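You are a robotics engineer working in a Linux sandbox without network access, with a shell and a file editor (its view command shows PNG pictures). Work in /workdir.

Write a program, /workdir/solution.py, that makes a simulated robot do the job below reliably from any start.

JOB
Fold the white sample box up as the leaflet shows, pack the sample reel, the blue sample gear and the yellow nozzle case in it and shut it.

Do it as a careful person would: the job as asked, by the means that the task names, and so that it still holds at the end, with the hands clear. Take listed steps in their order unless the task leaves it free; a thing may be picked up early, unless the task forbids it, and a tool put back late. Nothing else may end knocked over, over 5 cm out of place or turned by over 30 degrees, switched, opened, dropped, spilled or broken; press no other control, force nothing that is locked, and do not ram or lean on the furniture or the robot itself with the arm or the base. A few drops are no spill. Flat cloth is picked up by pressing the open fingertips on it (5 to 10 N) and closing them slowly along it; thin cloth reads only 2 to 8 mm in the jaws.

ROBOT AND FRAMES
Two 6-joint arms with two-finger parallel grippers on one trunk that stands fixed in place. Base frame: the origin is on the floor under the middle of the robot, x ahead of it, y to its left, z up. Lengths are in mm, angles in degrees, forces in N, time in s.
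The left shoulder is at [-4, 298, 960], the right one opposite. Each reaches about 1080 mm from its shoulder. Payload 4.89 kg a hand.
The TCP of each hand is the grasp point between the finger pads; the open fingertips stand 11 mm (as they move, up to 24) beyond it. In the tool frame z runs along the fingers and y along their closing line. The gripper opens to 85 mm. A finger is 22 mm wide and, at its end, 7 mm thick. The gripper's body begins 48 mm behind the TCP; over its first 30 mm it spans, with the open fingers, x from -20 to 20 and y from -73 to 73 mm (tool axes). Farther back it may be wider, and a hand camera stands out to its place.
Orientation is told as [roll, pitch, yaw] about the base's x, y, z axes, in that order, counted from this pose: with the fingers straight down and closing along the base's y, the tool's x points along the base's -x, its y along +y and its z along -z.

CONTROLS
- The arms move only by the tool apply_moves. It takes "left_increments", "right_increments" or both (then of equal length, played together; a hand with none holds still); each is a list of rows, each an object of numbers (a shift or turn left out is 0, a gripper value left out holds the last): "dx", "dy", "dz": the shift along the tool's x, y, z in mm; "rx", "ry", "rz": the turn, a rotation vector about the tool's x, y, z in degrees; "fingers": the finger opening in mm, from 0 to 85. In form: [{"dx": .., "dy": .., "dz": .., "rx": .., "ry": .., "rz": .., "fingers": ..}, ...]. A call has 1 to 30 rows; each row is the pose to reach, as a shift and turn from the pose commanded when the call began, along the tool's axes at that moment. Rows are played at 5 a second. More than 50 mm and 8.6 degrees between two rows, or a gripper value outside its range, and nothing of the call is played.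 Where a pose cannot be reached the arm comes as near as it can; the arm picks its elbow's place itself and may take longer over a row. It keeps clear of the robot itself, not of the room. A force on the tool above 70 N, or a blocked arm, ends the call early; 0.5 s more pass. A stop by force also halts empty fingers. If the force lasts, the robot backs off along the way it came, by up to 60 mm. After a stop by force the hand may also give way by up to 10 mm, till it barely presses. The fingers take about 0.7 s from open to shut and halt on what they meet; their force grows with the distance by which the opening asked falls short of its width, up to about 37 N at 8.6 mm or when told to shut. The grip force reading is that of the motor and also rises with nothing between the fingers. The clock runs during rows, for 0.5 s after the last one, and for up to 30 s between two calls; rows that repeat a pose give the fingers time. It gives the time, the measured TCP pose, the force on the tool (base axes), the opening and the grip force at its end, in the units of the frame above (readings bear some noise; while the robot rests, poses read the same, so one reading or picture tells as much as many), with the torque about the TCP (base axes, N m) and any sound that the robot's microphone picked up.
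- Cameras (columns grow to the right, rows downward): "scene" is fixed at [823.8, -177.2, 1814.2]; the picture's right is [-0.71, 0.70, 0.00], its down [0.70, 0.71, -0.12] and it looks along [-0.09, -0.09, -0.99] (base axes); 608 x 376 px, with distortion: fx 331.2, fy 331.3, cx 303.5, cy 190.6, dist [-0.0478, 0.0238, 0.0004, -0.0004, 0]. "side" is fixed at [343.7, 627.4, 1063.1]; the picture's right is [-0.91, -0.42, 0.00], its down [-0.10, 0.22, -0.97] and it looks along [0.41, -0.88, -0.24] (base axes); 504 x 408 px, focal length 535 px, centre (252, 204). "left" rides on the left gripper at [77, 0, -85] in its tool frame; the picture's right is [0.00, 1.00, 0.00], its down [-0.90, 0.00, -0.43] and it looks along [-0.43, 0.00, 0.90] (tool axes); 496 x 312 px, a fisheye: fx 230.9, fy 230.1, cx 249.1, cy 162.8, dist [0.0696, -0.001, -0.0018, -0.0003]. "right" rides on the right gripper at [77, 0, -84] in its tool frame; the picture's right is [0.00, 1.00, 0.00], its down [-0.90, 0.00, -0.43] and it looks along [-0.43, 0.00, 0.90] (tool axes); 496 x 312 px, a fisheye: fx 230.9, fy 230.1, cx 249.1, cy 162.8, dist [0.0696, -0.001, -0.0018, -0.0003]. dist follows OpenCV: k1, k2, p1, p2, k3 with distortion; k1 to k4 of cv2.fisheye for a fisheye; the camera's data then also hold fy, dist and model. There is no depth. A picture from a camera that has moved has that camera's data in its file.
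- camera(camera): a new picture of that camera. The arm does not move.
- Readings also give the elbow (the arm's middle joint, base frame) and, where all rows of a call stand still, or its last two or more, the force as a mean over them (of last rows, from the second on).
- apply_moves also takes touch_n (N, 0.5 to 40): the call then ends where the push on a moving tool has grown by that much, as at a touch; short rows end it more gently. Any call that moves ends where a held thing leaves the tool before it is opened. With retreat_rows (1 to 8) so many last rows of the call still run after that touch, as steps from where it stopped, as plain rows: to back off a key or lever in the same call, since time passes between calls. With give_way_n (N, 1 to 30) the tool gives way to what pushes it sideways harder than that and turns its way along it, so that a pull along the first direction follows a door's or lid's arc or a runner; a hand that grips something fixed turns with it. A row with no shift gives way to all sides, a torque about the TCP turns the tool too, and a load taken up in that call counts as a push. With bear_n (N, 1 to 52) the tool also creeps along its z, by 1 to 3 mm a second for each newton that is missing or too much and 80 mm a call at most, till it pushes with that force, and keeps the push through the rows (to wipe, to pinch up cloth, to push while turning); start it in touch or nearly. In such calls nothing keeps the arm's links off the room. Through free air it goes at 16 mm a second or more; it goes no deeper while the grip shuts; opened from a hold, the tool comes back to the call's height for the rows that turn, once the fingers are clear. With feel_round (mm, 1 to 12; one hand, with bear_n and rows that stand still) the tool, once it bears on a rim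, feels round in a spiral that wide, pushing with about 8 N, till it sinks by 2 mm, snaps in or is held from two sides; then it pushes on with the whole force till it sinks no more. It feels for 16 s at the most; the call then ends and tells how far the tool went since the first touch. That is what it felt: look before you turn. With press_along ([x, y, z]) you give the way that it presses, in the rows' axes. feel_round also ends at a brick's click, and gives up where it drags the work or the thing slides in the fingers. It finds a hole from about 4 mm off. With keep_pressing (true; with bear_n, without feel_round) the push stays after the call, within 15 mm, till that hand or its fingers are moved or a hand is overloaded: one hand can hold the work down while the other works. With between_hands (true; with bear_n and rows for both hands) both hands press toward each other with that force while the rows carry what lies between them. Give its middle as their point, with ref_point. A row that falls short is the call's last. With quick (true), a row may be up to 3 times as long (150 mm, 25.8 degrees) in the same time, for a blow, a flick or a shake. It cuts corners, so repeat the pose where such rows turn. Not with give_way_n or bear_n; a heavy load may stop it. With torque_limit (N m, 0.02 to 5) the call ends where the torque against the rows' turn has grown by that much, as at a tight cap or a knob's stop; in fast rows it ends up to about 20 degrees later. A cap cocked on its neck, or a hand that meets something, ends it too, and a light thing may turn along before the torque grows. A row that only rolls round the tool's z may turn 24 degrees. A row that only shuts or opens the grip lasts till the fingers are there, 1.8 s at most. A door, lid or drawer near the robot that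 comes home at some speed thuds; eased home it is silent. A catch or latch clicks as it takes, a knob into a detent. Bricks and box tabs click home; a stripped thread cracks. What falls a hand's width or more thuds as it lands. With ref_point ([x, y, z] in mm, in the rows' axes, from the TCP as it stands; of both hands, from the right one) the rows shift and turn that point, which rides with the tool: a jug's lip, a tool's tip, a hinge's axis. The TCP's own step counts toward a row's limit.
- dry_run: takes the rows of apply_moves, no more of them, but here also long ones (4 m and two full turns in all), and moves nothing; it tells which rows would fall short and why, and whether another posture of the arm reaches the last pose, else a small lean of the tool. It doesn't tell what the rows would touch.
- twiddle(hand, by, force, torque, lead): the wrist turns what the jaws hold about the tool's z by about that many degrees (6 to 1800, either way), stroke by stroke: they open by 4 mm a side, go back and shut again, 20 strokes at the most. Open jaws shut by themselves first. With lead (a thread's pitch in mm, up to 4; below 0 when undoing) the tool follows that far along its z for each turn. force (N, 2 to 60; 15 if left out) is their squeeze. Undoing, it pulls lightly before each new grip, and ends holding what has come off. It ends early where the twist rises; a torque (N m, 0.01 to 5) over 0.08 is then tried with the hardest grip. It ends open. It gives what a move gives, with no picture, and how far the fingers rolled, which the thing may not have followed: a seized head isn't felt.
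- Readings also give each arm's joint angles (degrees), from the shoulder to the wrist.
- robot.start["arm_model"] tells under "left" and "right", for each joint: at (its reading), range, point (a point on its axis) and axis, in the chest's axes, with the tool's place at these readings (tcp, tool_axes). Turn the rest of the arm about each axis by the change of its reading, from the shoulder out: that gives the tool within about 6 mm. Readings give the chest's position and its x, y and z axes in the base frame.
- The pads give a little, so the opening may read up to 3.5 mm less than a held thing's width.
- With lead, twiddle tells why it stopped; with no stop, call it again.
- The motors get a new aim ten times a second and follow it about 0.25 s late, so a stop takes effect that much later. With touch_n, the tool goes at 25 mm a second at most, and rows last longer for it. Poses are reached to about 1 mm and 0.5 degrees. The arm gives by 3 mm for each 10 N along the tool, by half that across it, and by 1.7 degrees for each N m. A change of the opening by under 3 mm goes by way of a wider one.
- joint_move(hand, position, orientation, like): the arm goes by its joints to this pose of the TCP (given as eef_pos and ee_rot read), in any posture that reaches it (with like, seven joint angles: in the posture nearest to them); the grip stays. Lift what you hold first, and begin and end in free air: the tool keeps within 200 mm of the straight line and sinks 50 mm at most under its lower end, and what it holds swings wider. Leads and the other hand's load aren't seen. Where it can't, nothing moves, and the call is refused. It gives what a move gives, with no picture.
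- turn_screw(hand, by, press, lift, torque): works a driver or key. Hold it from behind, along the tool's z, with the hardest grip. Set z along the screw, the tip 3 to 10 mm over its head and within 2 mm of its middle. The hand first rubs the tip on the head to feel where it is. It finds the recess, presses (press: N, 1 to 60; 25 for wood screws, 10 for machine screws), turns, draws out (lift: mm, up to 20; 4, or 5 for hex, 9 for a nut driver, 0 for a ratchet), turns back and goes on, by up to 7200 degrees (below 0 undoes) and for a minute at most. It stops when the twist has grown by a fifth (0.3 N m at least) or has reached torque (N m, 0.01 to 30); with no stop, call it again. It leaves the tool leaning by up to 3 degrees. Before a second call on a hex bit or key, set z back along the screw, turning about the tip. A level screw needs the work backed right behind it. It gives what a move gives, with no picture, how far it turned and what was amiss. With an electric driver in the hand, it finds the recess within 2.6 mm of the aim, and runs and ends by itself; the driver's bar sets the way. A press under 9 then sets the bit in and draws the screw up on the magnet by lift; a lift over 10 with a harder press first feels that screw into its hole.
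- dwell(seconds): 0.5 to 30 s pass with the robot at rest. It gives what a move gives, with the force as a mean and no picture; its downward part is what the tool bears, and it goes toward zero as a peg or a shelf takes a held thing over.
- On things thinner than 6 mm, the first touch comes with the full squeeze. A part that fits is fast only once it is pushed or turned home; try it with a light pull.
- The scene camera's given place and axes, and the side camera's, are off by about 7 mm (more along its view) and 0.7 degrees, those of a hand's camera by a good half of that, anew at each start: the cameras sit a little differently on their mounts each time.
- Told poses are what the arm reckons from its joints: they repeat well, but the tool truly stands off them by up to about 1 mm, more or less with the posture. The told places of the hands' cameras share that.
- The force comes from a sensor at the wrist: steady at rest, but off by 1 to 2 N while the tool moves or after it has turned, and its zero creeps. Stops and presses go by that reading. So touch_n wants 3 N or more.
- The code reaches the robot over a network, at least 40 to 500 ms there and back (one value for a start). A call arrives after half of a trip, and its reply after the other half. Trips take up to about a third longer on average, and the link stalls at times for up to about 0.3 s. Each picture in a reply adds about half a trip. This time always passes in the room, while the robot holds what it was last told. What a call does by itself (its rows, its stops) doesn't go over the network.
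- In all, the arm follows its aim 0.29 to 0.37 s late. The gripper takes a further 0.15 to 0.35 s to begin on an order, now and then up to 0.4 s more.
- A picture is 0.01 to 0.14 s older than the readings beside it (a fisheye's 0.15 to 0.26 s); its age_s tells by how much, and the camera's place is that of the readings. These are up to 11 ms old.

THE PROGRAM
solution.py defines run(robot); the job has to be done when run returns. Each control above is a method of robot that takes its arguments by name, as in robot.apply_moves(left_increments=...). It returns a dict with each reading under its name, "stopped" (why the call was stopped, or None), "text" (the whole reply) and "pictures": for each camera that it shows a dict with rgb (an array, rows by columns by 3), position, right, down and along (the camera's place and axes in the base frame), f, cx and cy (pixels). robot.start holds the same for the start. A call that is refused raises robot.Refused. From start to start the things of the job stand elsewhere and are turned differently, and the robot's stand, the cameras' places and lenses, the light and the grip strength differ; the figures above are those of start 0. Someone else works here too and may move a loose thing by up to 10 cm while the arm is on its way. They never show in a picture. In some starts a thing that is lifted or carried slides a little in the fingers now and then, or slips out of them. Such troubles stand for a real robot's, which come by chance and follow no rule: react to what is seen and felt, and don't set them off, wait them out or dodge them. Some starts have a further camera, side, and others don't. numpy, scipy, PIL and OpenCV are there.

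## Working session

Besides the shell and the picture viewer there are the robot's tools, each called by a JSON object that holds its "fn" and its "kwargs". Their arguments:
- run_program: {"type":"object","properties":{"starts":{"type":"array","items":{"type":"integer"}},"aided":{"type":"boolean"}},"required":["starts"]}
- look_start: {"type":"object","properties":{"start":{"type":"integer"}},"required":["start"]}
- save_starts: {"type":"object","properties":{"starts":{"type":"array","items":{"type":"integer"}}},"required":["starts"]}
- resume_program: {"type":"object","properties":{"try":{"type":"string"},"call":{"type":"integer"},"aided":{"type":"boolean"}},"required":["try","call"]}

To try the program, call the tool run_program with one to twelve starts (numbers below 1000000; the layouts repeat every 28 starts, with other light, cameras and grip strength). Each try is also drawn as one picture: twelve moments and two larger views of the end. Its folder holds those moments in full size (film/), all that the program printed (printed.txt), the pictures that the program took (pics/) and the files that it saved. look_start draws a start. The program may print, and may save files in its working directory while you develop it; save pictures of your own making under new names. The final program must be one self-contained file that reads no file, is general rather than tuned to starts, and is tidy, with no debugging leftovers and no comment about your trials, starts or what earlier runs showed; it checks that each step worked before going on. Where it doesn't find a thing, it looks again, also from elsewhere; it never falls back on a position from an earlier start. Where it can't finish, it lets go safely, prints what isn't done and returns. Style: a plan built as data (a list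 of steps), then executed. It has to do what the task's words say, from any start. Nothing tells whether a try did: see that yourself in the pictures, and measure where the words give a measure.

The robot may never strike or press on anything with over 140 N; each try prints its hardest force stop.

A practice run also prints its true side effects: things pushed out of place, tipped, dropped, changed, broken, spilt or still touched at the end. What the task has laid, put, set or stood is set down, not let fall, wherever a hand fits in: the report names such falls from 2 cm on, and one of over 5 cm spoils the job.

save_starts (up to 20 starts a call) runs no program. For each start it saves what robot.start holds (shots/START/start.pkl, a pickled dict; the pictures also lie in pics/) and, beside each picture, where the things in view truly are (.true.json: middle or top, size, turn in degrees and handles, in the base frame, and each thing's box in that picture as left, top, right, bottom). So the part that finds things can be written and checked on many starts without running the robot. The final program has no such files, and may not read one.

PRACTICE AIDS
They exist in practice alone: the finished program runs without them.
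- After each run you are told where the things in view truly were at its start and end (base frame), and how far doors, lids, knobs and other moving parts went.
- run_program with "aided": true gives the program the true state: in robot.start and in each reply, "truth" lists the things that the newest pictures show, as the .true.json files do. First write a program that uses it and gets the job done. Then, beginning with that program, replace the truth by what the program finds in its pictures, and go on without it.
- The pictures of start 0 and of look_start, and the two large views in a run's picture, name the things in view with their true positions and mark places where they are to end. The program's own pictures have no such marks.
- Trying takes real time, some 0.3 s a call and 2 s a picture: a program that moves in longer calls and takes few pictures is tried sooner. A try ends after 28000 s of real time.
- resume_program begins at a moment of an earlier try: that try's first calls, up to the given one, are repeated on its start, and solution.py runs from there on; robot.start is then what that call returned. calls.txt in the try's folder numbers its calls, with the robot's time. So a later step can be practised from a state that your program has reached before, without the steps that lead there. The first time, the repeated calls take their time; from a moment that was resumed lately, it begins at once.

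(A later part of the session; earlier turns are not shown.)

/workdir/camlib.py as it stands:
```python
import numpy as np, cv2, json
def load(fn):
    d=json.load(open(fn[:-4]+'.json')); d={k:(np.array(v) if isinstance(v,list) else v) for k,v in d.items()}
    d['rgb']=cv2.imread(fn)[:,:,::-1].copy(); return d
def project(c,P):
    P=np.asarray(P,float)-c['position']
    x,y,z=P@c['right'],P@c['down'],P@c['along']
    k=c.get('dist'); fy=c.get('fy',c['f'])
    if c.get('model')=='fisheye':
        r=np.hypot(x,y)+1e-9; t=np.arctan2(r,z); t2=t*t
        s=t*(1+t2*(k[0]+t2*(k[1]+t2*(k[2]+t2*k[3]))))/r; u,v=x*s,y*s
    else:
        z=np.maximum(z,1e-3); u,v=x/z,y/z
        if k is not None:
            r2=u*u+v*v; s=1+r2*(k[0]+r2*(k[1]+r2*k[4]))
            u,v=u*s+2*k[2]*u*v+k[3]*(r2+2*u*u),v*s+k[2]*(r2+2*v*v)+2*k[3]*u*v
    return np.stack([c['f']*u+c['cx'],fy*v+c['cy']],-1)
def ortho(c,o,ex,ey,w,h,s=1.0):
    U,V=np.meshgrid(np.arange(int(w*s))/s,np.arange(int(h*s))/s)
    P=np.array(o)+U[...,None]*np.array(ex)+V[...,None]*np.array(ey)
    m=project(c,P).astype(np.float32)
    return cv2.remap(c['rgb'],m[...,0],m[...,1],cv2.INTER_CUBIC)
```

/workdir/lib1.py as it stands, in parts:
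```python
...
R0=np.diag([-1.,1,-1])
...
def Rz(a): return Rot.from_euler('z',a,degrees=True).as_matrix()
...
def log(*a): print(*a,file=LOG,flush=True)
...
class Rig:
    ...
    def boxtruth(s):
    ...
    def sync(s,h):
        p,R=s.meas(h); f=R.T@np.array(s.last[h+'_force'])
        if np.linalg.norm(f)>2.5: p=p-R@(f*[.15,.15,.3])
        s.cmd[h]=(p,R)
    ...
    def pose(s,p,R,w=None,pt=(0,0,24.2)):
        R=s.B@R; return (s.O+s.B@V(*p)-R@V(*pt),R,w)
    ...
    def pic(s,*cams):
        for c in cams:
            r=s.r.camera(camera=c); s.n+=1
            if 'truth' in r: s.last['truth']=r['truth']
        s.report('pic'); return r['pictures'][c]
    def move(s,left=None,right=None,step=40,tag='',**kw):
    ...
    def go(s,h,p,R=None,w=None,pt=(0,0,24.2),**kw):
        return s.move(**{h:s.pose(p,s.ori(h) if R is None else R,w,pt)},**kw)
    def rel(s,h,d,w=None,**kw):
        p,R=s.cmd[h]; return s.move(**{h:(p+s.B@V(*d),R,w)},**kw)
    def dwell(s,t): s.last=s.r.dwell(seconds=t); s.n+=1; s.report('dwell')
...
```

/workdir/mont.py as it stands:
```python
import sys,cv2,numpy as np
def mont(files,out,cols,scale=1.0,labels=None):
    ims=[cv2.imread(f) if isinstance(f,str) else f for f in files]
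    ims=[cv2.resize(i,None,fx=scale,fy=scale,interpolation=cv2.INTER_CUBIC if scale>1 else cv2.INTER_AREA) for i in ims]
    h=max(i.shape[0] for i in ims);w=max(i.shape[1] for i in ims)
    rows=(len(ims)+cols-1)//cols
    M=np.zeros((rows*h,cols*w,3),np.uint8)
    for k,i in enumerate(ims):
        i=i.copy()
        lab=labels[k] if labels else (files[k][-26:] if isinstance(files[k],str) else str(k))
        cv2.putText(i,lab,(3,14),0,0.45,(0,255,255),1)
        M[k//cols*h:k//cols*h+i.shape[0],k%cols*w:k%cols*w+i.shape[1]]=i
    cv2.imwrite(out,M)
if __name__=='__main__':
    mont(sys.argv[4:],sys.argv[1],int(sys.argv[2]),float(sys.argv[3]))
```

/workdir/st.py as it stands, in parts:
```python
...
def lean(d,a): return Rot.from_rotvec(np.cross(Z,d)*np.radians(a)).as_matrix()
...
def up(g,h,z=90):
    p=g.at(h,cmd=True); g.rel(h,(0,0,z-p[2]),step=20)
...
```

View /workdir/v/a.png

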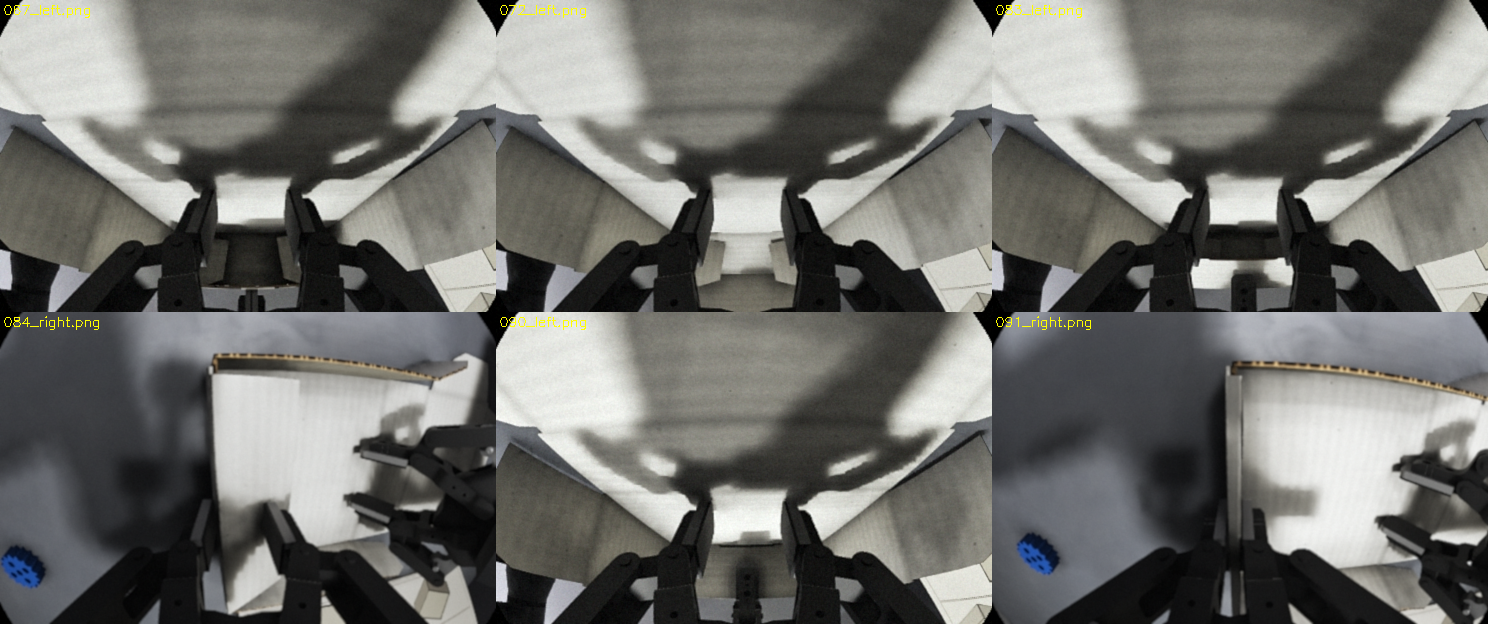

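```bash
cd /workdir
cat > solution.py <<'E'
import sys,os
sys.path.insert(0,'/workdir')
from st import *
def run(robot):
    g=Rig(robot); g.boxtruth(); h='right'
    g.go(h,(0,-67.3,22),R0,0)
    for z in (20,18,16,14,12): g.go(h,(0,-67.3,z))
    g.go(h,(0,-67.3,20),w=40); g.dwell(2)
    g.go(h,(0,-67.3,80),step=10); g.dwell(2);g.pic('right')
E
```

```text
(no output)
```

{"fn": "resume_program", "kwargs": {"try": "012_start12", "call": 72, "aided": true}}

```text
start 12: the program ran to its end; ended at 144 s after 11 calls; force stops 0; side effects: kit box is still touched; picture: runs/013_start12/film.png
truly, at the start (base frame, mm): white sample box middle [642.0, -18.0, 741.0], turned 4.0 degrees; sample reel middle [638.0, -388.0, 749.0], turned 19.0 degrees; white sample box inside top [642.0, -16.0, 742.0], turned 4.0 degrees; blue sample gear middle [738.0, -288.0, 748.0], turned -67.0 degrees; yellow nozzle case middle [559.0, -415.0, 748.0], turned 78.0 degrees; white sample box left back ear middle [529.0, 71.0, 741.0], turned to 0.0 degrees (shut 90.0, open 0.0); white sample box left side middle [534.0, -24.0, 741.0], turned to -0.0 degrees (shut 90.0, open 0.0); white sample box back wall middle [635.0, 78.0, 741.0], turned to -0.0 degrees (shut 90.0, open 0.0); white sample box left lid wing middle [532.0, 168.0, 741.0], turned to 0.0 degrees (shut 90.0, open 0.0); white sample box lid middle [630.0, 171.0, 741.0], turned to 0.0 degrees (shut 90.0, open 0.0); white sample box left front ear middle [541.0, -121.0, 741.0], turned to -0.0 degrees (shut 90.0, open 0.0); white sample box front wall middle [648.0, -114.0, 741.0], turned to -0.0 degrees (shut 90.0, open 0.0); white sample box right back ear middle [743.0, 85.0, 741.0], turned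 to 0.0 degrees (shut 90.0, open 0.0); white sample box right side middle [749.0, -11.0, 741.0], turned to -0.0 degrees (shut 90.0, open 0.0); white sample box wall top middle [650.0, -142.0, 741.0], turned to -0.0 degrees (shut 90.0, open 0.0); white sample box right lid wing middle [727.0, 181.0, 741.0], turned to 0.0 degrees (shut 90.0, open 0.0)
truly, at the end (base frame, mm): white sample box middle [644.0, -18.0, 741.0], turned 4.0 degrees; sample reel middle [638.0, -388.0, 749.0], turned 19.0 degrees; white sample box inside top [644.0, -17.0, 742.0], turned 4.0 degrees; blue sample gear middle [738.0, -288.0, 748.0], turned -67.0 degrees; yellow nozzle case middle [559.0, -415.0, 748.0], turned 78.0 degrees; white sample box back wall middle [638.0, 78.0, 741.0], turned to 0.5 degrees (shut 90.0, open 0.0); white sample box inner wall middle [650.0, -97.0, 798.0], turned to 73.9 degrees (shut 90.0, open 0.0); white sample box front wall middle [650.0, -104.0, 762.0], turned to 51.6 degrees (shut 90.0, open 0.0); white sample box left front ear middle [593.0, -93.0, 771.0], turned to 81.4 degrees (shut 90.0, open 0.0); white sample box right front ear middle [706.0, -85.0, 772.0], turned to 81.7 degrees (shut 90.0, open 0.0); white sample box left back ear middle [543.0, 69.0, 765.0], turned to -22.1 degrees (shut 90.0, open 0.0); white sample box right back ear middle [732.0, 82.0, 765.0], turned to -18.5 degrees (shut 90.0, open 0.0); white sample box left side middle [560.0, -23.0, 767.0], turned to 81.6 degrees (shut 90.0, open 0.0); white sample box right side middle [730.0, -12.0, 767.0], turned to 80.1 degrees (shut 90.0, open 0.0); white sample box lid middle [632.0, 170.0, 741.0], turned to -0.5 degrees (shut 90.0, open 0.0); white sample box left lid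 wing middle [534.0, 168.0, 741.0], turned to -0.0 degrees (shut 90.0, open 0.0)
truly, parts that move: white sample box left back ear turns from 90 (shut) to 0 (open) degrees: 0 at the start, -22.1 to 0 on the way, -22.1 at the end; white sample box left side turns from 90 (shut) to 0 (open) degrees: -0 at the start, -0 to 88.1 on the way, 81.6 at the end; white sample box back wall turns from 90 (shut) to 0 (open) degrees: -0 at the start, -0 to 0.5 on the way, 0.5 at the end; white sample box left lid wing turns from 90 (shut) to 0 (open) degrees: 0 at the start, 0 to 0 on the way, -0 at the end; white sample box lid turns from 90 (shut) to 0 (open) degrees: 0 at the start, -0.5 to 0 on the way, -0.5 at the end; white sample box left front ear turns from 90 (shut) to 0 (open) degrees: -0 at the start, -0 to 96.5 on the way, 81.4 at the end; white sample box front wall turns from 90 (shut) to 0 (open) degrees: -0 at the start, -0.3 to 91.2 on the way, 51.6 at the end; white sample box right back ear turns from 90 (shut) to 0 (open) degrees: 0 at the start, -18.9 to 0 on the way, -18.5 at the end
```

```bash
cd /workdir; tail -2 runs/012*/calls.txt; ./ll | grep -v pic | sed 's/L \[.* R \[/R [/; s/LB=-[0-9]* RB=-[0-9]*//; s/BW=0 LID=-0//' | tail -12
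```

```text
71 127.2 s camera
72 128.7 s apply_moves
/workdir/runs/013_start12/
box [644.1 -17.8 740. ] 3.69
[1]  t=130.3 R [0.0, -67.7, 21.2] F[-3.7, -2.9, -0.4] w5.9 | LS=88 RS=88 LF=90 RF=90  FW=90 WT=52 IW=127  [644.0, -18.0, 741.0] 4.0 0
[2]  t=131.2 R [-0.0, -67.7, 21.2] F[-1.7, -3.3, -0.7] w5.9 | LS=88 RS=88 LF=90 RF=90  FW=90 WT=53 IW=126  [644.0, -18.0, 741.0] 4.0 0
[3]  t=132.2 R [-0.0, -67.7, 21.1] F[-9.7, -6.6, 7.8] w5.9 | LS=88 RS=88 LF=90 RF=90  FW=90 WT=54 IW=126  [644.0, -18.0, 741.0] 4.0 0
[4]  t=133.2 R [0.1, -67.7, 21.1] F[-6.8, -5.4, 9.4] w5.9 | LS=88 RS=88 LF=90 RF=90  FW=90 WT=54 IW=126  [644.0, -18.0, 741.0] 4.0 0
[5]  t=134.1 R [0.1, -67.7, 21.0] F[-5.9, -5.4, 12.0] w5.9 | LS=88 RS=88 LF=90 RF=90  FW=90 WT=54 IW=125  [644.0, -18.0, 741.0] 4.0 0
[6]  t=135.2 R [0.1, -67.7, 21.0] F[-6.6, -6.1, 18.5] w5.9 | LS=88 RS=88 LF=90 RF=90  FW=90 WT=54 IW=125  [644.0, -18.0, 741.0] 4.0 0
[7]  t=136.9 R [0.5, -67.5, 20.1] F[-4.0, -4.0, 0.9] w40.0 | LS=88 RS=88 LF=90 RF=90  FW=89 WT=42 IW=109  [644.0, -18.0, 741.0] 4.0 0
[8] dwell t=139.5 R [0.6, -67.5, 20.1] F[-3.6, -3.9, 0.7] w40.0 | LS=88 RS=88 LF=90 RF=90  FW=89 WT=42 IW=109  [644.0, -18.0, 741.0] 4.0 0
[9]  t=141.5 R [-0.2, -67.4, 80.0] F[-3.0, -5.0, 0.1] w40.0 | LS=82 RS=80 LF=81 RF=82  FW=52 WT=29 IW=74  [644.0, -18.0, 741.0] 4.0 0
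[10] dwell t=144.2 R [-0.3, -67.5, 79.9] F[-3.3, -5.2, 0.3] w40.0 | LS=82 RS=80 LF=81 RF=82  FW=52 WT=29 IW=74  [644.0, -18.0, 741.0] 4.0 0
```

```bash
cd /workdir; cat > solution.py <<'E'
import sys,os
sys.path.insert(0,'/workdir')
from st import *
def run(robot):
    g=Rig(robot); g.boxtruth(); h='right'
    g.go(h,(0,-67.3,24),R0,0)
    for n in (22,28,34,40,46,52):
        p,R=g.cmd[h]; g.move(right=[(p,R,None)]*5,bear_n=n)
        if 'click' in g.last['text']: break
    log(g.last['text'][-500:],list(g.last))
    g.rel(h,(0,0,0),w=40); g.dwell(2)
    g.go(h,(0,-67.3,80),step=10); g.dwell(2);g.pic('right')
E
```

```text
(no output)
```

{"fn": "resume_program", "kwargs": {"try": "012_start12", "call": 72, "aided": true}}

```text
start 12: the program ran to its end; ended at 152 s after 12 calls; force stops 0; side effects: kit box is still touched; picture: runs/014_start12/film.png
truly, at the start (base frame, mm): white sample box middle [642.0, -18.0, 741.0], turned 4.0 degrees; sample reel middle [638.0, -388.0, 749.0], turned 19.0 degrees; white sample box inside top [642.0, -16.0, 742.0], turned 4.0 degrees; blue sample gear middle [738.0, -288.0, 748.0], turned -67.0 degrees; yellow nozzle case middle [559.0, -415.0, 748.0], turned 78.0 degrees; white sample box left back ear middle [529.0, 71.0, 741.0], turned to 0.0 degrees (shut 90.0, open 0.0); white sample box left side middle [534.0, -24.0, 741.0], turned to -0.0 degrees (shut 90.0, open 0.0); white sample box back wall middle [635.0, 78.0, 741.0], turned to -0.0 degrees (shut 90.0, open 0.0); white sample box left lid wing middle [532.0, 168.0, 741.0], turned to 0.0 degrees (shut 90.0, open 0.0); white sample box lid middle [630.0, 171.0, 741.0], turned to 0.0 degrees (shut 90.0, open 0.0); white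 sample box left front ear middle [541.0, -121.0, 741.0], turned to -0.0 degrees (shut 90.0, open 0.0); white sample box front wall middle [648.0, -114.0, 741.0], turned to -0.0 degrees (shut 90.0, open 0.0); white sample box right back ear middle [743.0, 85.0, 741.0], turned to 0.0 degrees (shut 90.0, open 0.0); white sample box right side middle [749.0, -11.0, 741.0], turned to -0.0 degrees (shut 90.0, open 0.0); white sample box wall top middle [650.0, -142.0, 741.0], turned to -0.0 degrees (shut 90.0, open 0.0); white sample box right lid wing middle [727.0, 181.0, 741.0], turned to 0.0 degrees (shut 90.0, open 0.0)
truly, at the end (base frame, mm): white sample box middle [645.0, -18.0, 741.0], turned 4.0 degrees; sample reel middle [638.0, -388.0, 749.0], turned 19.0 degrees; white sample box inside top [645.0, -16.0, 742.0], turned 4.0 degrees; blue sample gear middle [738.0, -288.0, 748.0], turned -67.0 degrees; yellow nozzle case middle [559.0, -415.0, 748.0], turned 78.0 degrees; white sample box inner wall middle [651.0, -97.0, 798.0], turned to 73.0 degrees (shut 90.0, open 0.0); white sample box back wall middle [638.0, 78.0, 741.0], turned to 0.5 degrees (shut 90.0, open 0.0); white sample box wall top middle [652.0, -120.0, 785.0], turned to 30.2 degrees (shut 90.0, open 0.0); white sample box front wall middle [651.0, -104.0, 762.0], turned to 51.6 degrees (shut 90.0, open 0.0); white sample box left front ear middle [594.0, -93.0, 771.0], turned to 81.4 degrees (shut 90.0, open 0.0); white sample box left back ear middle [544.0, 69.0, 765.0], turned to -22.1 degrees (shut 90.0, open 0.0); white sample box right back ear middle [733.0, 83.0, 765.0], turned to -18.4 degrees (shut 90.0, open 0.0); white sample box left side middle [560.0, -23.0, 767.0], turned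 to 81.6 degrees (shut 90.0, open 0.0); white sample box right side middle [730.0, -12.0, 767.0], turned to 80.1 degrees (shut 90.0, open 0.0); white sample box lid middle [632.0, 171.0, 741.0], turned to -0.5 degrees (shut 90.0, open 0.0); white sample box left lid wing middle [534.0, 167.0, 741.0], turned to -0.0 degrees (shut 90.0, open 0.0)
truly, parts that move: white sample box left back ear turns from 90 (shut) to 0 (open) degrees: 0 at the start, -22.1 to 0 on the way, -22.1 at the end; white sample box left side turns from 90 (shut) to 0 (open) degrees: -0 at the start, -0 to 88.2 on the way, 81.6 at the end; white sample box back wall turns from 90 (shut) to 0 (open) degrees: -0 at the start, -0 to 0.5 on the way, 0.5 at the end; white sample box left lid wing turns from 90 (shut) to 0 (open) degrees: 0 at the start, 0 to 0 on the way, -0 at the end; white sample box lid turns from 90 (shut) to 0 (open) degrees: 0 at the start, -0.5 to 0 on the way, -0.5 at the end; white sample box left front ear turns from 90 (shut) to 0 (open) degrees: -0 at the start, -0 to 90 on the way, 81.4 at the end; white sample box front wall turns from 90 (shut) to 0 (open) degrees: -0 at the start, -0 to 90.5 on the way, 51.6 at the end; white sample box right back ear turns from 90 (shut) to 0 (open) degrees: 0 at the start, -18.5 to 0 on the way, -18.4 at the end
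```

```bash
cd /workdir; ./ll | grep -v "] pic" | sed 's/L \[.* R \[/R [/; s/LB=-[0-9]* RB=-[0-9]*//; s/BW=0 LID=-0//' | grep -v ^right_
```

```text
/workdir/runs/014_start12/
box [644.1 -17.8 740. ] 3.69
[1]  t=130.2 R [-0.4, -67.7, 23.2] F[-3.9, -2.5, -0.2] w5.9 | LS=88 RS=88 LF=90  FW=90 WT=52 IW=127  [644.0, -18.0, 741.0] 4.0 0
[2]  t=132.1 R [-0.3, -67.7, 23.2] F[-12.6, -4.4, 18.8] w5.9 | LS=88 RS=88 LF=90  FW=90 WT=54 IW=126  [644.0, -18.0, 741.0] 4.0 0
[3]  t=133.8 R [-0.1, -67.6, 23.1] F[-14.8, -8.3, 31.7] w5.9 | LS=88 RS=88 LF=90  FW=90 WT=54 IW=125  [644.0, -18.0, 741.0] 4.0 0
[4]  t=135.6 R [0.1, -67.6, 23.0] F[-14.1, -8.4, 30.4] w5.9 | LS=88 RS=88 LF=90  FW=90 WT=54 IW=125  [645.0, -18.0, 741.0] 4.0 0
[5]  t=137.4 R [0.3, -67.6, 22.9] F[-13.8, -7.7, 40.8] w5.9 | LS=88 RS=88 LF=90  FW=90 WT=55 IW=125  [645.0, -18.0, 741.0] 4.0 0
[6]  t=139.2 R [0.6, -67.5, 23.1] F[-15.1, -7.9, 45.1] w5.9 | LS=88 RS=88 LF=90  FW=90 WT=55 IW=124  [645.0, -18.0, 741.0] 4.0 0
[7]  t=140.9 R [0.8, -67.4, 23.0] F[-17.3, -9.0, 51.7] w5.9 | LS=88 RS=88 LF=90  FW=90 WT=56 IW=124  [645.0, -18.0, 741.0] 4.0 0
2, 1272.1]
right joints allow a turn about the tool's z of: [160.0, -190.0]
chest position: [-1.7, -0.1, 960.2]
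chest axes: [[1.0, 0.0, 0.0021], [0.0, 1.0, 0.0], [-0.0021, 0.0, 1.0]] ['stopped', 'text', 'time', 'left_eef_pos', 'left_ee_rot', 'left_force', 'left_mean force', 'left_still pressing with', 'left_moment', 'left_width', 'left_grasp_force', 'left_joint angles', 'left_elbow', 'right_eef_pos', 'right_ee_rot', 'right_force', 'right_
[8]  t=144.0 R [0.6, -67.3, 22.6] F[-3.4, -3.9, 1.4] w40.0 | LS=88 RS=88 LF=90  FW=89 WT=42 IW=106  [645.0, -18.0, 741.0] 4.0 0
[9] dwell t=146.7 R [0.6, -67.3, 22.6] F[-3.8, -4.1, 0.7] w40.0 | LS=88 RS=88 LF=90  FW=89 WT=42 IW=106  [645.0, -18.0, 741.0] 4.0 0
[10]  t=149.1 R [-3.0, -68.8, 71.5] F[-2.6, -4.9, -0.6] w40.0 | LS=82 RS=80 LF=81  FW=52 WT=30 IW=73  [645.0, -18.0, 741.0] 4.0 0
[11] dwell t=151.7 R [-2.9, -68.7, 71.3] F[-2.8, -5.0, -0.4] w40.0 | LS=82 RS=80 LF=81  FW=52 WT=30 IW=73  [645.0, -18.0, 741.0] 4.0 0
```

```bash
cd /workdir
cat > solution.py <<'E'
import sys,os
sys.path.insert(0,'/workdir')
from st import *
def run(robot):
    g=Rig(robot); g.boxtruth(); h='right'
    g.go(h,(-45,-67.3,24),R0,20,step=8)
    g.move(right=[g.pose((-45,-67.3,24),R0,7)]*5)
    g.rel('left',(0,0,20)); g.sync('left'); up(g,'left',80)
    RL=lean(Y,25)@Rz(-90)@R0
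    g.go('left',(45,-67,75),RL,0,pt=(5,0,24.2))
    g.rel('left',(0,0,-25),touch_n=4)
    for n in range(8):
        g.rel('left',(0,0,-2))
        if 'click' in g.last['text']: break
    g.pic('left','side')
    g.rel('left',(0,0,40))
    g.rel(h,(0,0,0),w=40); g.dwell(2)
    g.rel(h,(0,0,60),step=10); g.dwell(2);g.pic('right')
E
```

```text
(no output)
```

{"fn": "resume_program", "kwargs": {"try": "012_start12", "call": 72, "aided": true}}

```text
start 12: the program ran to its end; ended at 157 s after 22 calls; force stops 0; side effects: none; picture: runs/015_start12/film.png
truly, at the start (base frame, mm): white sample box middle [642.0, -18.0, 741.0], turned 4.0 degrees; sample reel middle [638.0, -388.0, 749.0], turned 19.0 degrees; white sample box inside top [642.0, -16.0, 742.0], turned 4.0 degrees; blue sample gear middle [738.0, -288.0, 748.0], turned -67.0 degrees; yellow nozzle case middle [559.0, -415.0, 748.0], turned 78.0 degrees; white sample box left back ear middle [529.0, 71.0, 741.0], turned to 0.0 degrees (shut 90.0, open 0.0); white sample box left side middle [534.0, -24.0, 741.0], turned to -0.0 degrees (shut 90.0, open 0.0); white sample box back wall middle [635.0, 78.0, 741.0], turned to -0.0 degrees (shut 90.0, open 0.0); white sample box left lid wing middle [532.0, 168.0, 741.0], turned to 0.0 degrees (shut 90.0, open 0.0); white sample box lid middle [630.0, 171.0, 741.0], turned to 0.0 degrees (shut 90.0, open 0.0); white sample box left front ear middle [541.0, -121.0, 741.0], turned to -0.0 degrees (shut 90.0, open 0.0); white sample box front wall middle [648.0, -114.0, 741.0], turned to -0.0 degrees (shut 90.0, open 0.0); white sample box right back ear middle [743.0, 85.0, 741.0], turned to 0.0 degrees (shut 90.0, open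 0.0); white sample box right side middle [749.0, -11.0, 741.0], turned to -0.0 degrees (shut 90.0, open 0.0); white sample box wall top middle [650.0, -142.0, 741.0], turned to -0.0 degrees (shut 90.0, open 0.0); white sample box right lid wing middle [727.0, 181.0, 741.0], turned to 0.0 degrees (shut 90.0, open 0.0)
truly, at the end (base frame, mm): white sample box middle [645.0, -25.0, 741.0], turned 2.0 degrees; sample reel middle [638.0, -388.0, 749.0], turned 19.0 degrees; white sample box inside top [645.0, -24.0, 742.0], turned 2.0 degrees; blue sample gear middle [738.0, -288.0, 748.0], turned -67.0 degrees; yellow nozzle case middle [559.0, -415.0, 748.0], turned 78.0 degrees; white sample box inner wall middle [648.0, -105.0, 799.0], turned to 73.5 degrees (shut 90.0, open 0.0); white sample box left front ear middle [591.0, -99.0, 772.0], turned to 80.6 degrees (shut 90.0, open 0.0); white sample box wall top middle [649.0, -128.0, 785.0], turned to 28.9 degrees (shut 90.0, open 0.0); white sample box right front ear middle [705.0, -94.0, 772.0], turned to 81.8 degrees (shut 90.0, open 0.0); white sample box front wall middle [648.0, -111.0, 762.0], turned to 51.6 degrees (shut 90.0, open 0.0); white sample box right side middle [731.0, -21.0, 767.0], turned to 78.6 degrees (shut 90.0, open 0.0); white sample box left side middle [559.0, -29.0, 767.0], turned to 80.3 degrees (shut 90.0, open 0.0); white sample box right back ear middle [736.0, 73.0, 765.0], turned to -18.5 degrees (shut 90.0, open 0.0); white sample box left back ear middle [545.0, 64.0, 765.0], turned to -22.1 degrees (shut 90.0, open 0.0); white sample box back wall middle [641.0, 71.0, 741.0], turned to -0.1 degrees (shut 90.0, open 0.0); white sample box lid middle [637.0, 164.0, 741.0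], turned to -0.1 degrees (shut 90.0, open 0.0)
truly, parts that move: white sample box left back ear turns from 90 (shut) to 0 (open) degrees: 0 at the start, -22.1 to 0 on the way, -22.1 at the end; white sample box left side turns from 90 (shut) to 0 (open) degrees: -0 at the start, -0 to 88.2 on the way, 80.3 at the end; white sample box back wall turns from 90 (shut) to 0 (open) degrees: -0 at the start, -0.1 to 0.5 on the way, -0.1 at the end; white sample box left lid wing turns from 90 (shut) to 0 (open) degrees: 0 at the start, 0 to 0 on the way, 0 at the end; white sample box lid turns from 90 (shut) to 0 (open) degrees: 0 at the start, -0.5 to 0.1 on the way, -0.1 at the end; white sample box left front ear turns from 90 (shut) to 0 (open) degrees: -0 at the start, -0 to 90 on the way, 80.6 at the end; white sample box front wall turns from 90 (shut) to 0 (open) degrees: -0 at the start, -0 to 90.5 on the way, 51.6 at the end; white sample box right back ear turns from 90 (shut) to 0 (open) degrees: 0 at the start, -18.5 to 0 on the way, -18.5 at the end
```

```bash
cd /workdir; ./ll | grep -v "] pic" | sed 's/LB=-[0-9]* RB=-[0-9]*//; s/BW=0 LID=-0//'
```

```text
/workdir/runs/015_start12/
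box [644.1 -17.8 740. ] 3.69
[1]  t=130.6 L [-1.1, 49.2, 5.4] F[-2.0, 0.7, 29.8] w41.6 R [-44.7, -67.3, 24.3] F[-2.4, -3.2, 0.8] w20.0 | LS=88 RS=88 LF=90  FW=90 WT=41 IW=123  [644.0, -18.0, 741.0] 4.0 0
[2]  t=133.2 L [-1.0, 49.1, 5.4] F[-2.7, 0.3, 29.8] w41.6 R [-44.6, -67.3, 22.9] F[-1.9, -1.9, -3.4] w6.8 | LS=88 RS=88 LF=90  FW=90 WT=52 IW=125  [644.0, -18.0, 741.0] 4.0 0
[3]  t=134.5 L [-3.1, 49.7, 11.1] F[-0.2, 1.1, -1.3] w40.0 R [-44.2, -67.7, 23.8] F[-2.8, -4.7, 0.5] w7.3 | LS=88 RS=88 LF=90  FW=90 WT=53 IW=125 [645.0, -19.0, 742.0] 4.0 0 stopped in row 1 (left hand): the held thing left the tool; the commanded pose is now the measured one
[4]  t=136.1 L [-2.8, 49.7, 79.1] F[-1.4, 0.1, -1.5] w40.0 R [-44.2, -67.7, 23.7] F[-3.6, -4.5, -0.1] w6.8 | LS=88 RS=88 LF=90  FW=90 WT=53 IW=125 [645.0, -19.0, 741.0] 4.0 0
[5]  t=137.7 L [45.2, -69.8, 76.4] F[-3.2, 8.6, -0.8] w0.0 R [-43.3, -70.0, 24.2] F[-1.1, -12.0, 0.6] w6.8 | LS=88 RS=88 LF=90  FW=90 WT=53 IW=125 [646.0, -21.0, 742.0] 3.0 0
[6]  t=139.0 L [45.6, -70.9, 71.9] F[0.6, -0.2, 0.1] w0.0 R [-43.9, -69.2, 23.5] F[-3.2, -4.6, 0.5] w6.8 | LS=88 RS=88 LF=90  FW=90 WT=53 IW=125 [646.0, -20.0, 741.0] 3.0 0 stopped in row 1 (left hand): the force on the tool changed by as much as was asked (hand on the other arm); t
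[7]  t=139.9 L [45.8, -71.6, 69.9] F[0.3, -0.5, 0.3] w0.0 R [-44.1, -69.3, 23.4] F[-3.6, -5.2, 0.7] w6.8 | LS=88 RS=88 LF=90  FW=90 WT=53 IW=125 [646.0, -21.0, 741.0] 3.0 0
[8]  t=140.9 L [45.8, -71.6, 67.9] F[1.0, -0.7, 0.6] w0.0 R [-44.1, -69.2, 23.5] F[-3.8, -4.7, 1.1] w6.8 | LS=88 RS=88 LF=90  FW=90 WT=53 IW=125 [646.0, -20.0, 741.0] 3.0 0
[9]  t=142.0 L [45.8, -71.5, 65.9] F[0.7, -0.4, 0.2] w0.0 R [-44.1, -69.2, 23.4] F[-3.7, -5.1, 1.2] w6.8 | LS=88 RS=88 LF=90  FW=90 WT=53 IW=125 [646.0, -20.0, 741.0] 3.0 0
[10]  t=142.9 L [45.7, -71.6, 63.7] F[-0.2, 0.2, -0.1] w0.0 R [-44.1, -69.2, 23.4] F[-3.7, -5.1, 0.8] w6.8 | LS=88 RS=88 LF=90  FW=90 WT=53 IW=125 [646.0, -20.0, 741.0] 3.0 0
[11]  t=143.9 L [45.9, -71.6, 61.8] F[0.9, -0.5, 0.2] w0.0 R [-44.1, -69.2, 23.4] F[-3.8, -4.9, 0.7] w6.8 | LS=88 RS=88 LF=90  FW=90 WT=53 IW=125 [646.0, -20.0, 741.0] 3.0 0
[12]  t=144.9 L [45.9, -71.7, 59.9] F[0.1, -0.0, -0.5] w0.0 R [-44.1, -69.2, 23.4] F[-3.7, -4.9, 0.5] w6.8 | LS=88 RS=88 LF=90  FW=90 WT=53 IW=125 [646.0, -20.0, 741.0] 3.0 0
[13]  t=145.9 L [45.2, -70.6, 57.7] F[0.7, -1.1, 0.3] w0.0 R [-44.1, -69.2, 23.4] F[-3.4, -4.6, 0.4] w6.8 | LS=88 RS=88 LF=90  FW=90 WT=53 IW=125 [646.0, -20.0, 741.0] 3.0 0
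[14]  t=146.9 L [45.3, -70.7, 57.3] F[0.2, -1.3, 3.0] w0.0 R [-44.0, -69.3, 23.3] F[-3.6, -4.4, -0.4] w6.8 | LS=88 RS=88 LF=90  FW=90 WT=53 IW=125 [646.0, -20.0, 741.0] 3.0 0
[17]  t=148.3 L [46.1, -71.0, 95.7] F[2.4, 1.5, -0.2] w0.0 R [-43.9, -69.4, 23.5] F[-4.2, -5.7, 0.3] w6.8 | LS=88 RS=88 LF=90 RF=90  FW=90 WT=53 IW=125 [646.0, -21.0, 741.0] 3.0 0
[18]  t=149.9 L [45.5, -71.2, 95.9] F[2.7, 1.3, 0.8] w0.0 R [-44.3, -69.5, 23.8] F[-5.0, -5.7, 0.6] w39.7 | LS=87 RS=87 LF=89 RF=89  FW=88 WT=38 IW=100 [646.0, -29.0, 741.0] 3.0 0
[19] dwell t=152.6 L [45.5, -71.2, 95.9] F[2.6, 1.5, 0.7] w0.0 R [-44.3, -69.5, 23.8] F[-5.0, -5.4, 0.3] w39.7 | LS=87 RS=87 LF=89 RF=89  FW=88 WT=38 IW=100 [646.0, -29.0, 741.0] 3.0 0
[20]  t=154.5 L [45.5, -71.3, 95.7] F[-0.1, 0.2, -0.2] w0.0 R [-43.9, -69.9, 83.8] F[-3.1, -4.2, 0.0] w39.7 | LS=80 RS=79 LF=81 RF=82  FW=52 WT=29 IW=74 [645.0, -25.0, 741.0] 2.0 0
[21] dwell t=157.2 L [45.5, -71.3, 95.7] F[0.1, 0.1, 0.4] w0.0 R [-44.0, -70.0, 83.5] F[-3.5, -4.1, 0.0] w39.7 | LS=80 RS=79 LF=81 RF=82  FW=52 WT=29 IW=74 [645.0, -25.0, 741.0] 2.0 0
```

```bash
cd /workdir
cat > kin.py <<'E'
import numpy as np, pickle
from scipy.spatial.transform import Rotation as Rot
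from scipy.spatial import cKDTree
AM=pickle.load(open('/workdir/shots/0/start.pkl','rb'))['arm_model']
J=[0,1,3,4,5,6]; CH=np.array([0,0,960.])
def rod(a,t):
    K=np.array([[0,-a[2],a[1]],[a[2],0,-a[0]],[-a[1],a[0],0]]); return np.eye(3)+np.sin(t)*K+(1-np.cos(t))*K@K
M={h:dict(at=np.array(m['at'])[J],P=np.array(m['point'])[J],A=np.array(m['axis'])[J],tcp=np.array(m['tcp']),R=np.array(m['tool_axes']).T,rng=np.array(m['range'])[J]) for h,m in AM.items()}
def fk(h,q):
    m=M[h]; R=np.eye(3); t=CH.copy(); P=[];A=[]
    for i in range(6):
        P.append(R@m['P'][i]+t); A.append(R@m['A'][i])
        Q=rod(m['A'][i]/np.linalg.norm(m['A'][i]),np.radians(q[i]-m['at'][i])); t=t+R@(m['P'][i]-Q@m['P'][i]); R=R@Q
    return R@m['tcp']+t,R@m['R'],np.array(P),np.array(A)
def ik(h,p,R,q=None):
    q=np.array(M[h]['at'] if q is None else q,float)
    for i in range(60):
        t,Q,P,A=fk(h,q); e=np.r_[(p-t)/300,Rot.from_matrix(R@Q.T).as_rotvec()]
        if np.linalg.norm(e)<1e-3: break
        Jm=np.r_[np.cross(A,t-P).T/300,A.T]; d=np.linalg.solve(Jm.T@Jm+1e-3*np.eye(6),Jm.T@e)
        q=np.clip(q+np.degrees(d)*min(1,.3/np.abs(d).max()),M[h]['rng'][:,0],M[h]['rng'][:,1])
    return q,np.linalg.norm(e)<3e-3
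def caps(a,b,r):
    a,b=np.array(a,float),np.array(b,float); n=int(np.linalg.norm(b-a)/(r*.6))+2
    return np.c_[np.linspace(a,b,n),np.full(n,r)]
def hand(w):
    tip=np.sqrt(57.5**2-(w/2-5.7)**2)-33; S=[]; k=w/85; d=(55.5+7*k,-64-23.6*k)
    for s in(-1,1):
        for x in(-1,0,1):
            S+=[caps((7.5*x,s*(w/2+3.7),tip-3.7),(7.5*x,s*(w/2+3.7),tip-36),3.8),caps((7*x,s*(w/2+7),tip-38),(7*x,s*(w/2+25.5),tip-51),7),
                caps((13*x,s*(w/2+7.5),tip-44.5),(13*x,s*13.2,-77.5),7),caps((6*x,s*(w/2+25.5),tip-51),(6*x,s*d[0],d[1]),7),caps((6*x,s*30,-83.5),(6*x,s*d[0],d[1]),8)]
        S+=[caps((-17,s*28,-82),(17,s*28,-82),15)]
    S+=[caps((-17,0,-80),(17,0,-80),15),caps((0,0,-115),(0,0,-140),39),caps((0,0,-150),(0,0,-265),41),caps((-42,0,-85),(-42,0,-108),17),caps((38,0,-118),(75,0,-98),6)]
    for x in (-7,7): S+=[caps((82+x*.9,-14,-96+x*.43),(82+x*.9,14,-96+x*.43),15)]
    return np.concatenate(S)
def body(h,q,w):
    t,R,P,A=fk(h,q); Hd=hand(w); Hd[:,:3]=Hd[:,:3]@R.T+t
    wc=t-242*R[:,2]; n=(P[4]-P[3]); n/=np.linalg.norm(n); m=(P[4]-wc)/100
    e=P[2]+n*((P[1]-P[2])@n)
    return np.concatenate([Hd,caps(wc,P[4]+20*m,42),caps(P[4],P[3]-20*n,42),caps(P[3],P[2],39),caps(P[2],e+15*n,58),caps(e,P[1],48)])
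def clear(a,b):
    D=np.linalg.norm(a[:,None,:3]-b[None,:,:3],axis=2)-a[:,None,3]-b[None,:,3]; i,j=np.unravel_index(D.argmin(),D.shape)
    return D[i,j],(a[i,:3]+b[j,:3])/2
E
python3 - <<'E'
import kin,pickle,cv2,numpy as np
from camlib import *
from mont import mont
ims=[]
for i,cam,h in ((0,'side','left'),(5,'scene','left'),(2,'scene','left'),(25,'scene','left')):
    s=pickle.load(open(f'shots/{i}/start.pkl','rb')); c=s['pictures'][cam]
    B=kin.body(h,np.array(s[h+'_joint angles'])[kin.J],85); k=3
    u0=project(c,np.array(s[h+'_eef_pos'])+[0,0,90])
    im=cv2.warpAffine(cv2.convertScaleAbs(c['rgb'][:,:,::-1],alpha=2),np.array([[k,0,240-k*u0[0]],[0,k,240-k*u0[1]]]),(480,480),flags=cv2.INTER_CUBIC)
    m=np.zeros((480,480),np.uint8)
    for b,u in zip(B,project(c,B[:,:3])):
        cv2.circle(m,tuple(((u-u0)*k+240).astype(int).tolist()),int(k*b[3]*c['f']/((b[:3]-c['position'])@c['along'])),255,-1)
    cv2.drawContours(im,cv2.findContours(m,cv2.RETR_LIST,1)[0],-1,(0,0,255)); ims.append(im)
mont(ims,'v/a.png',4,.8); print(len(B))
E
```

```text
458
```

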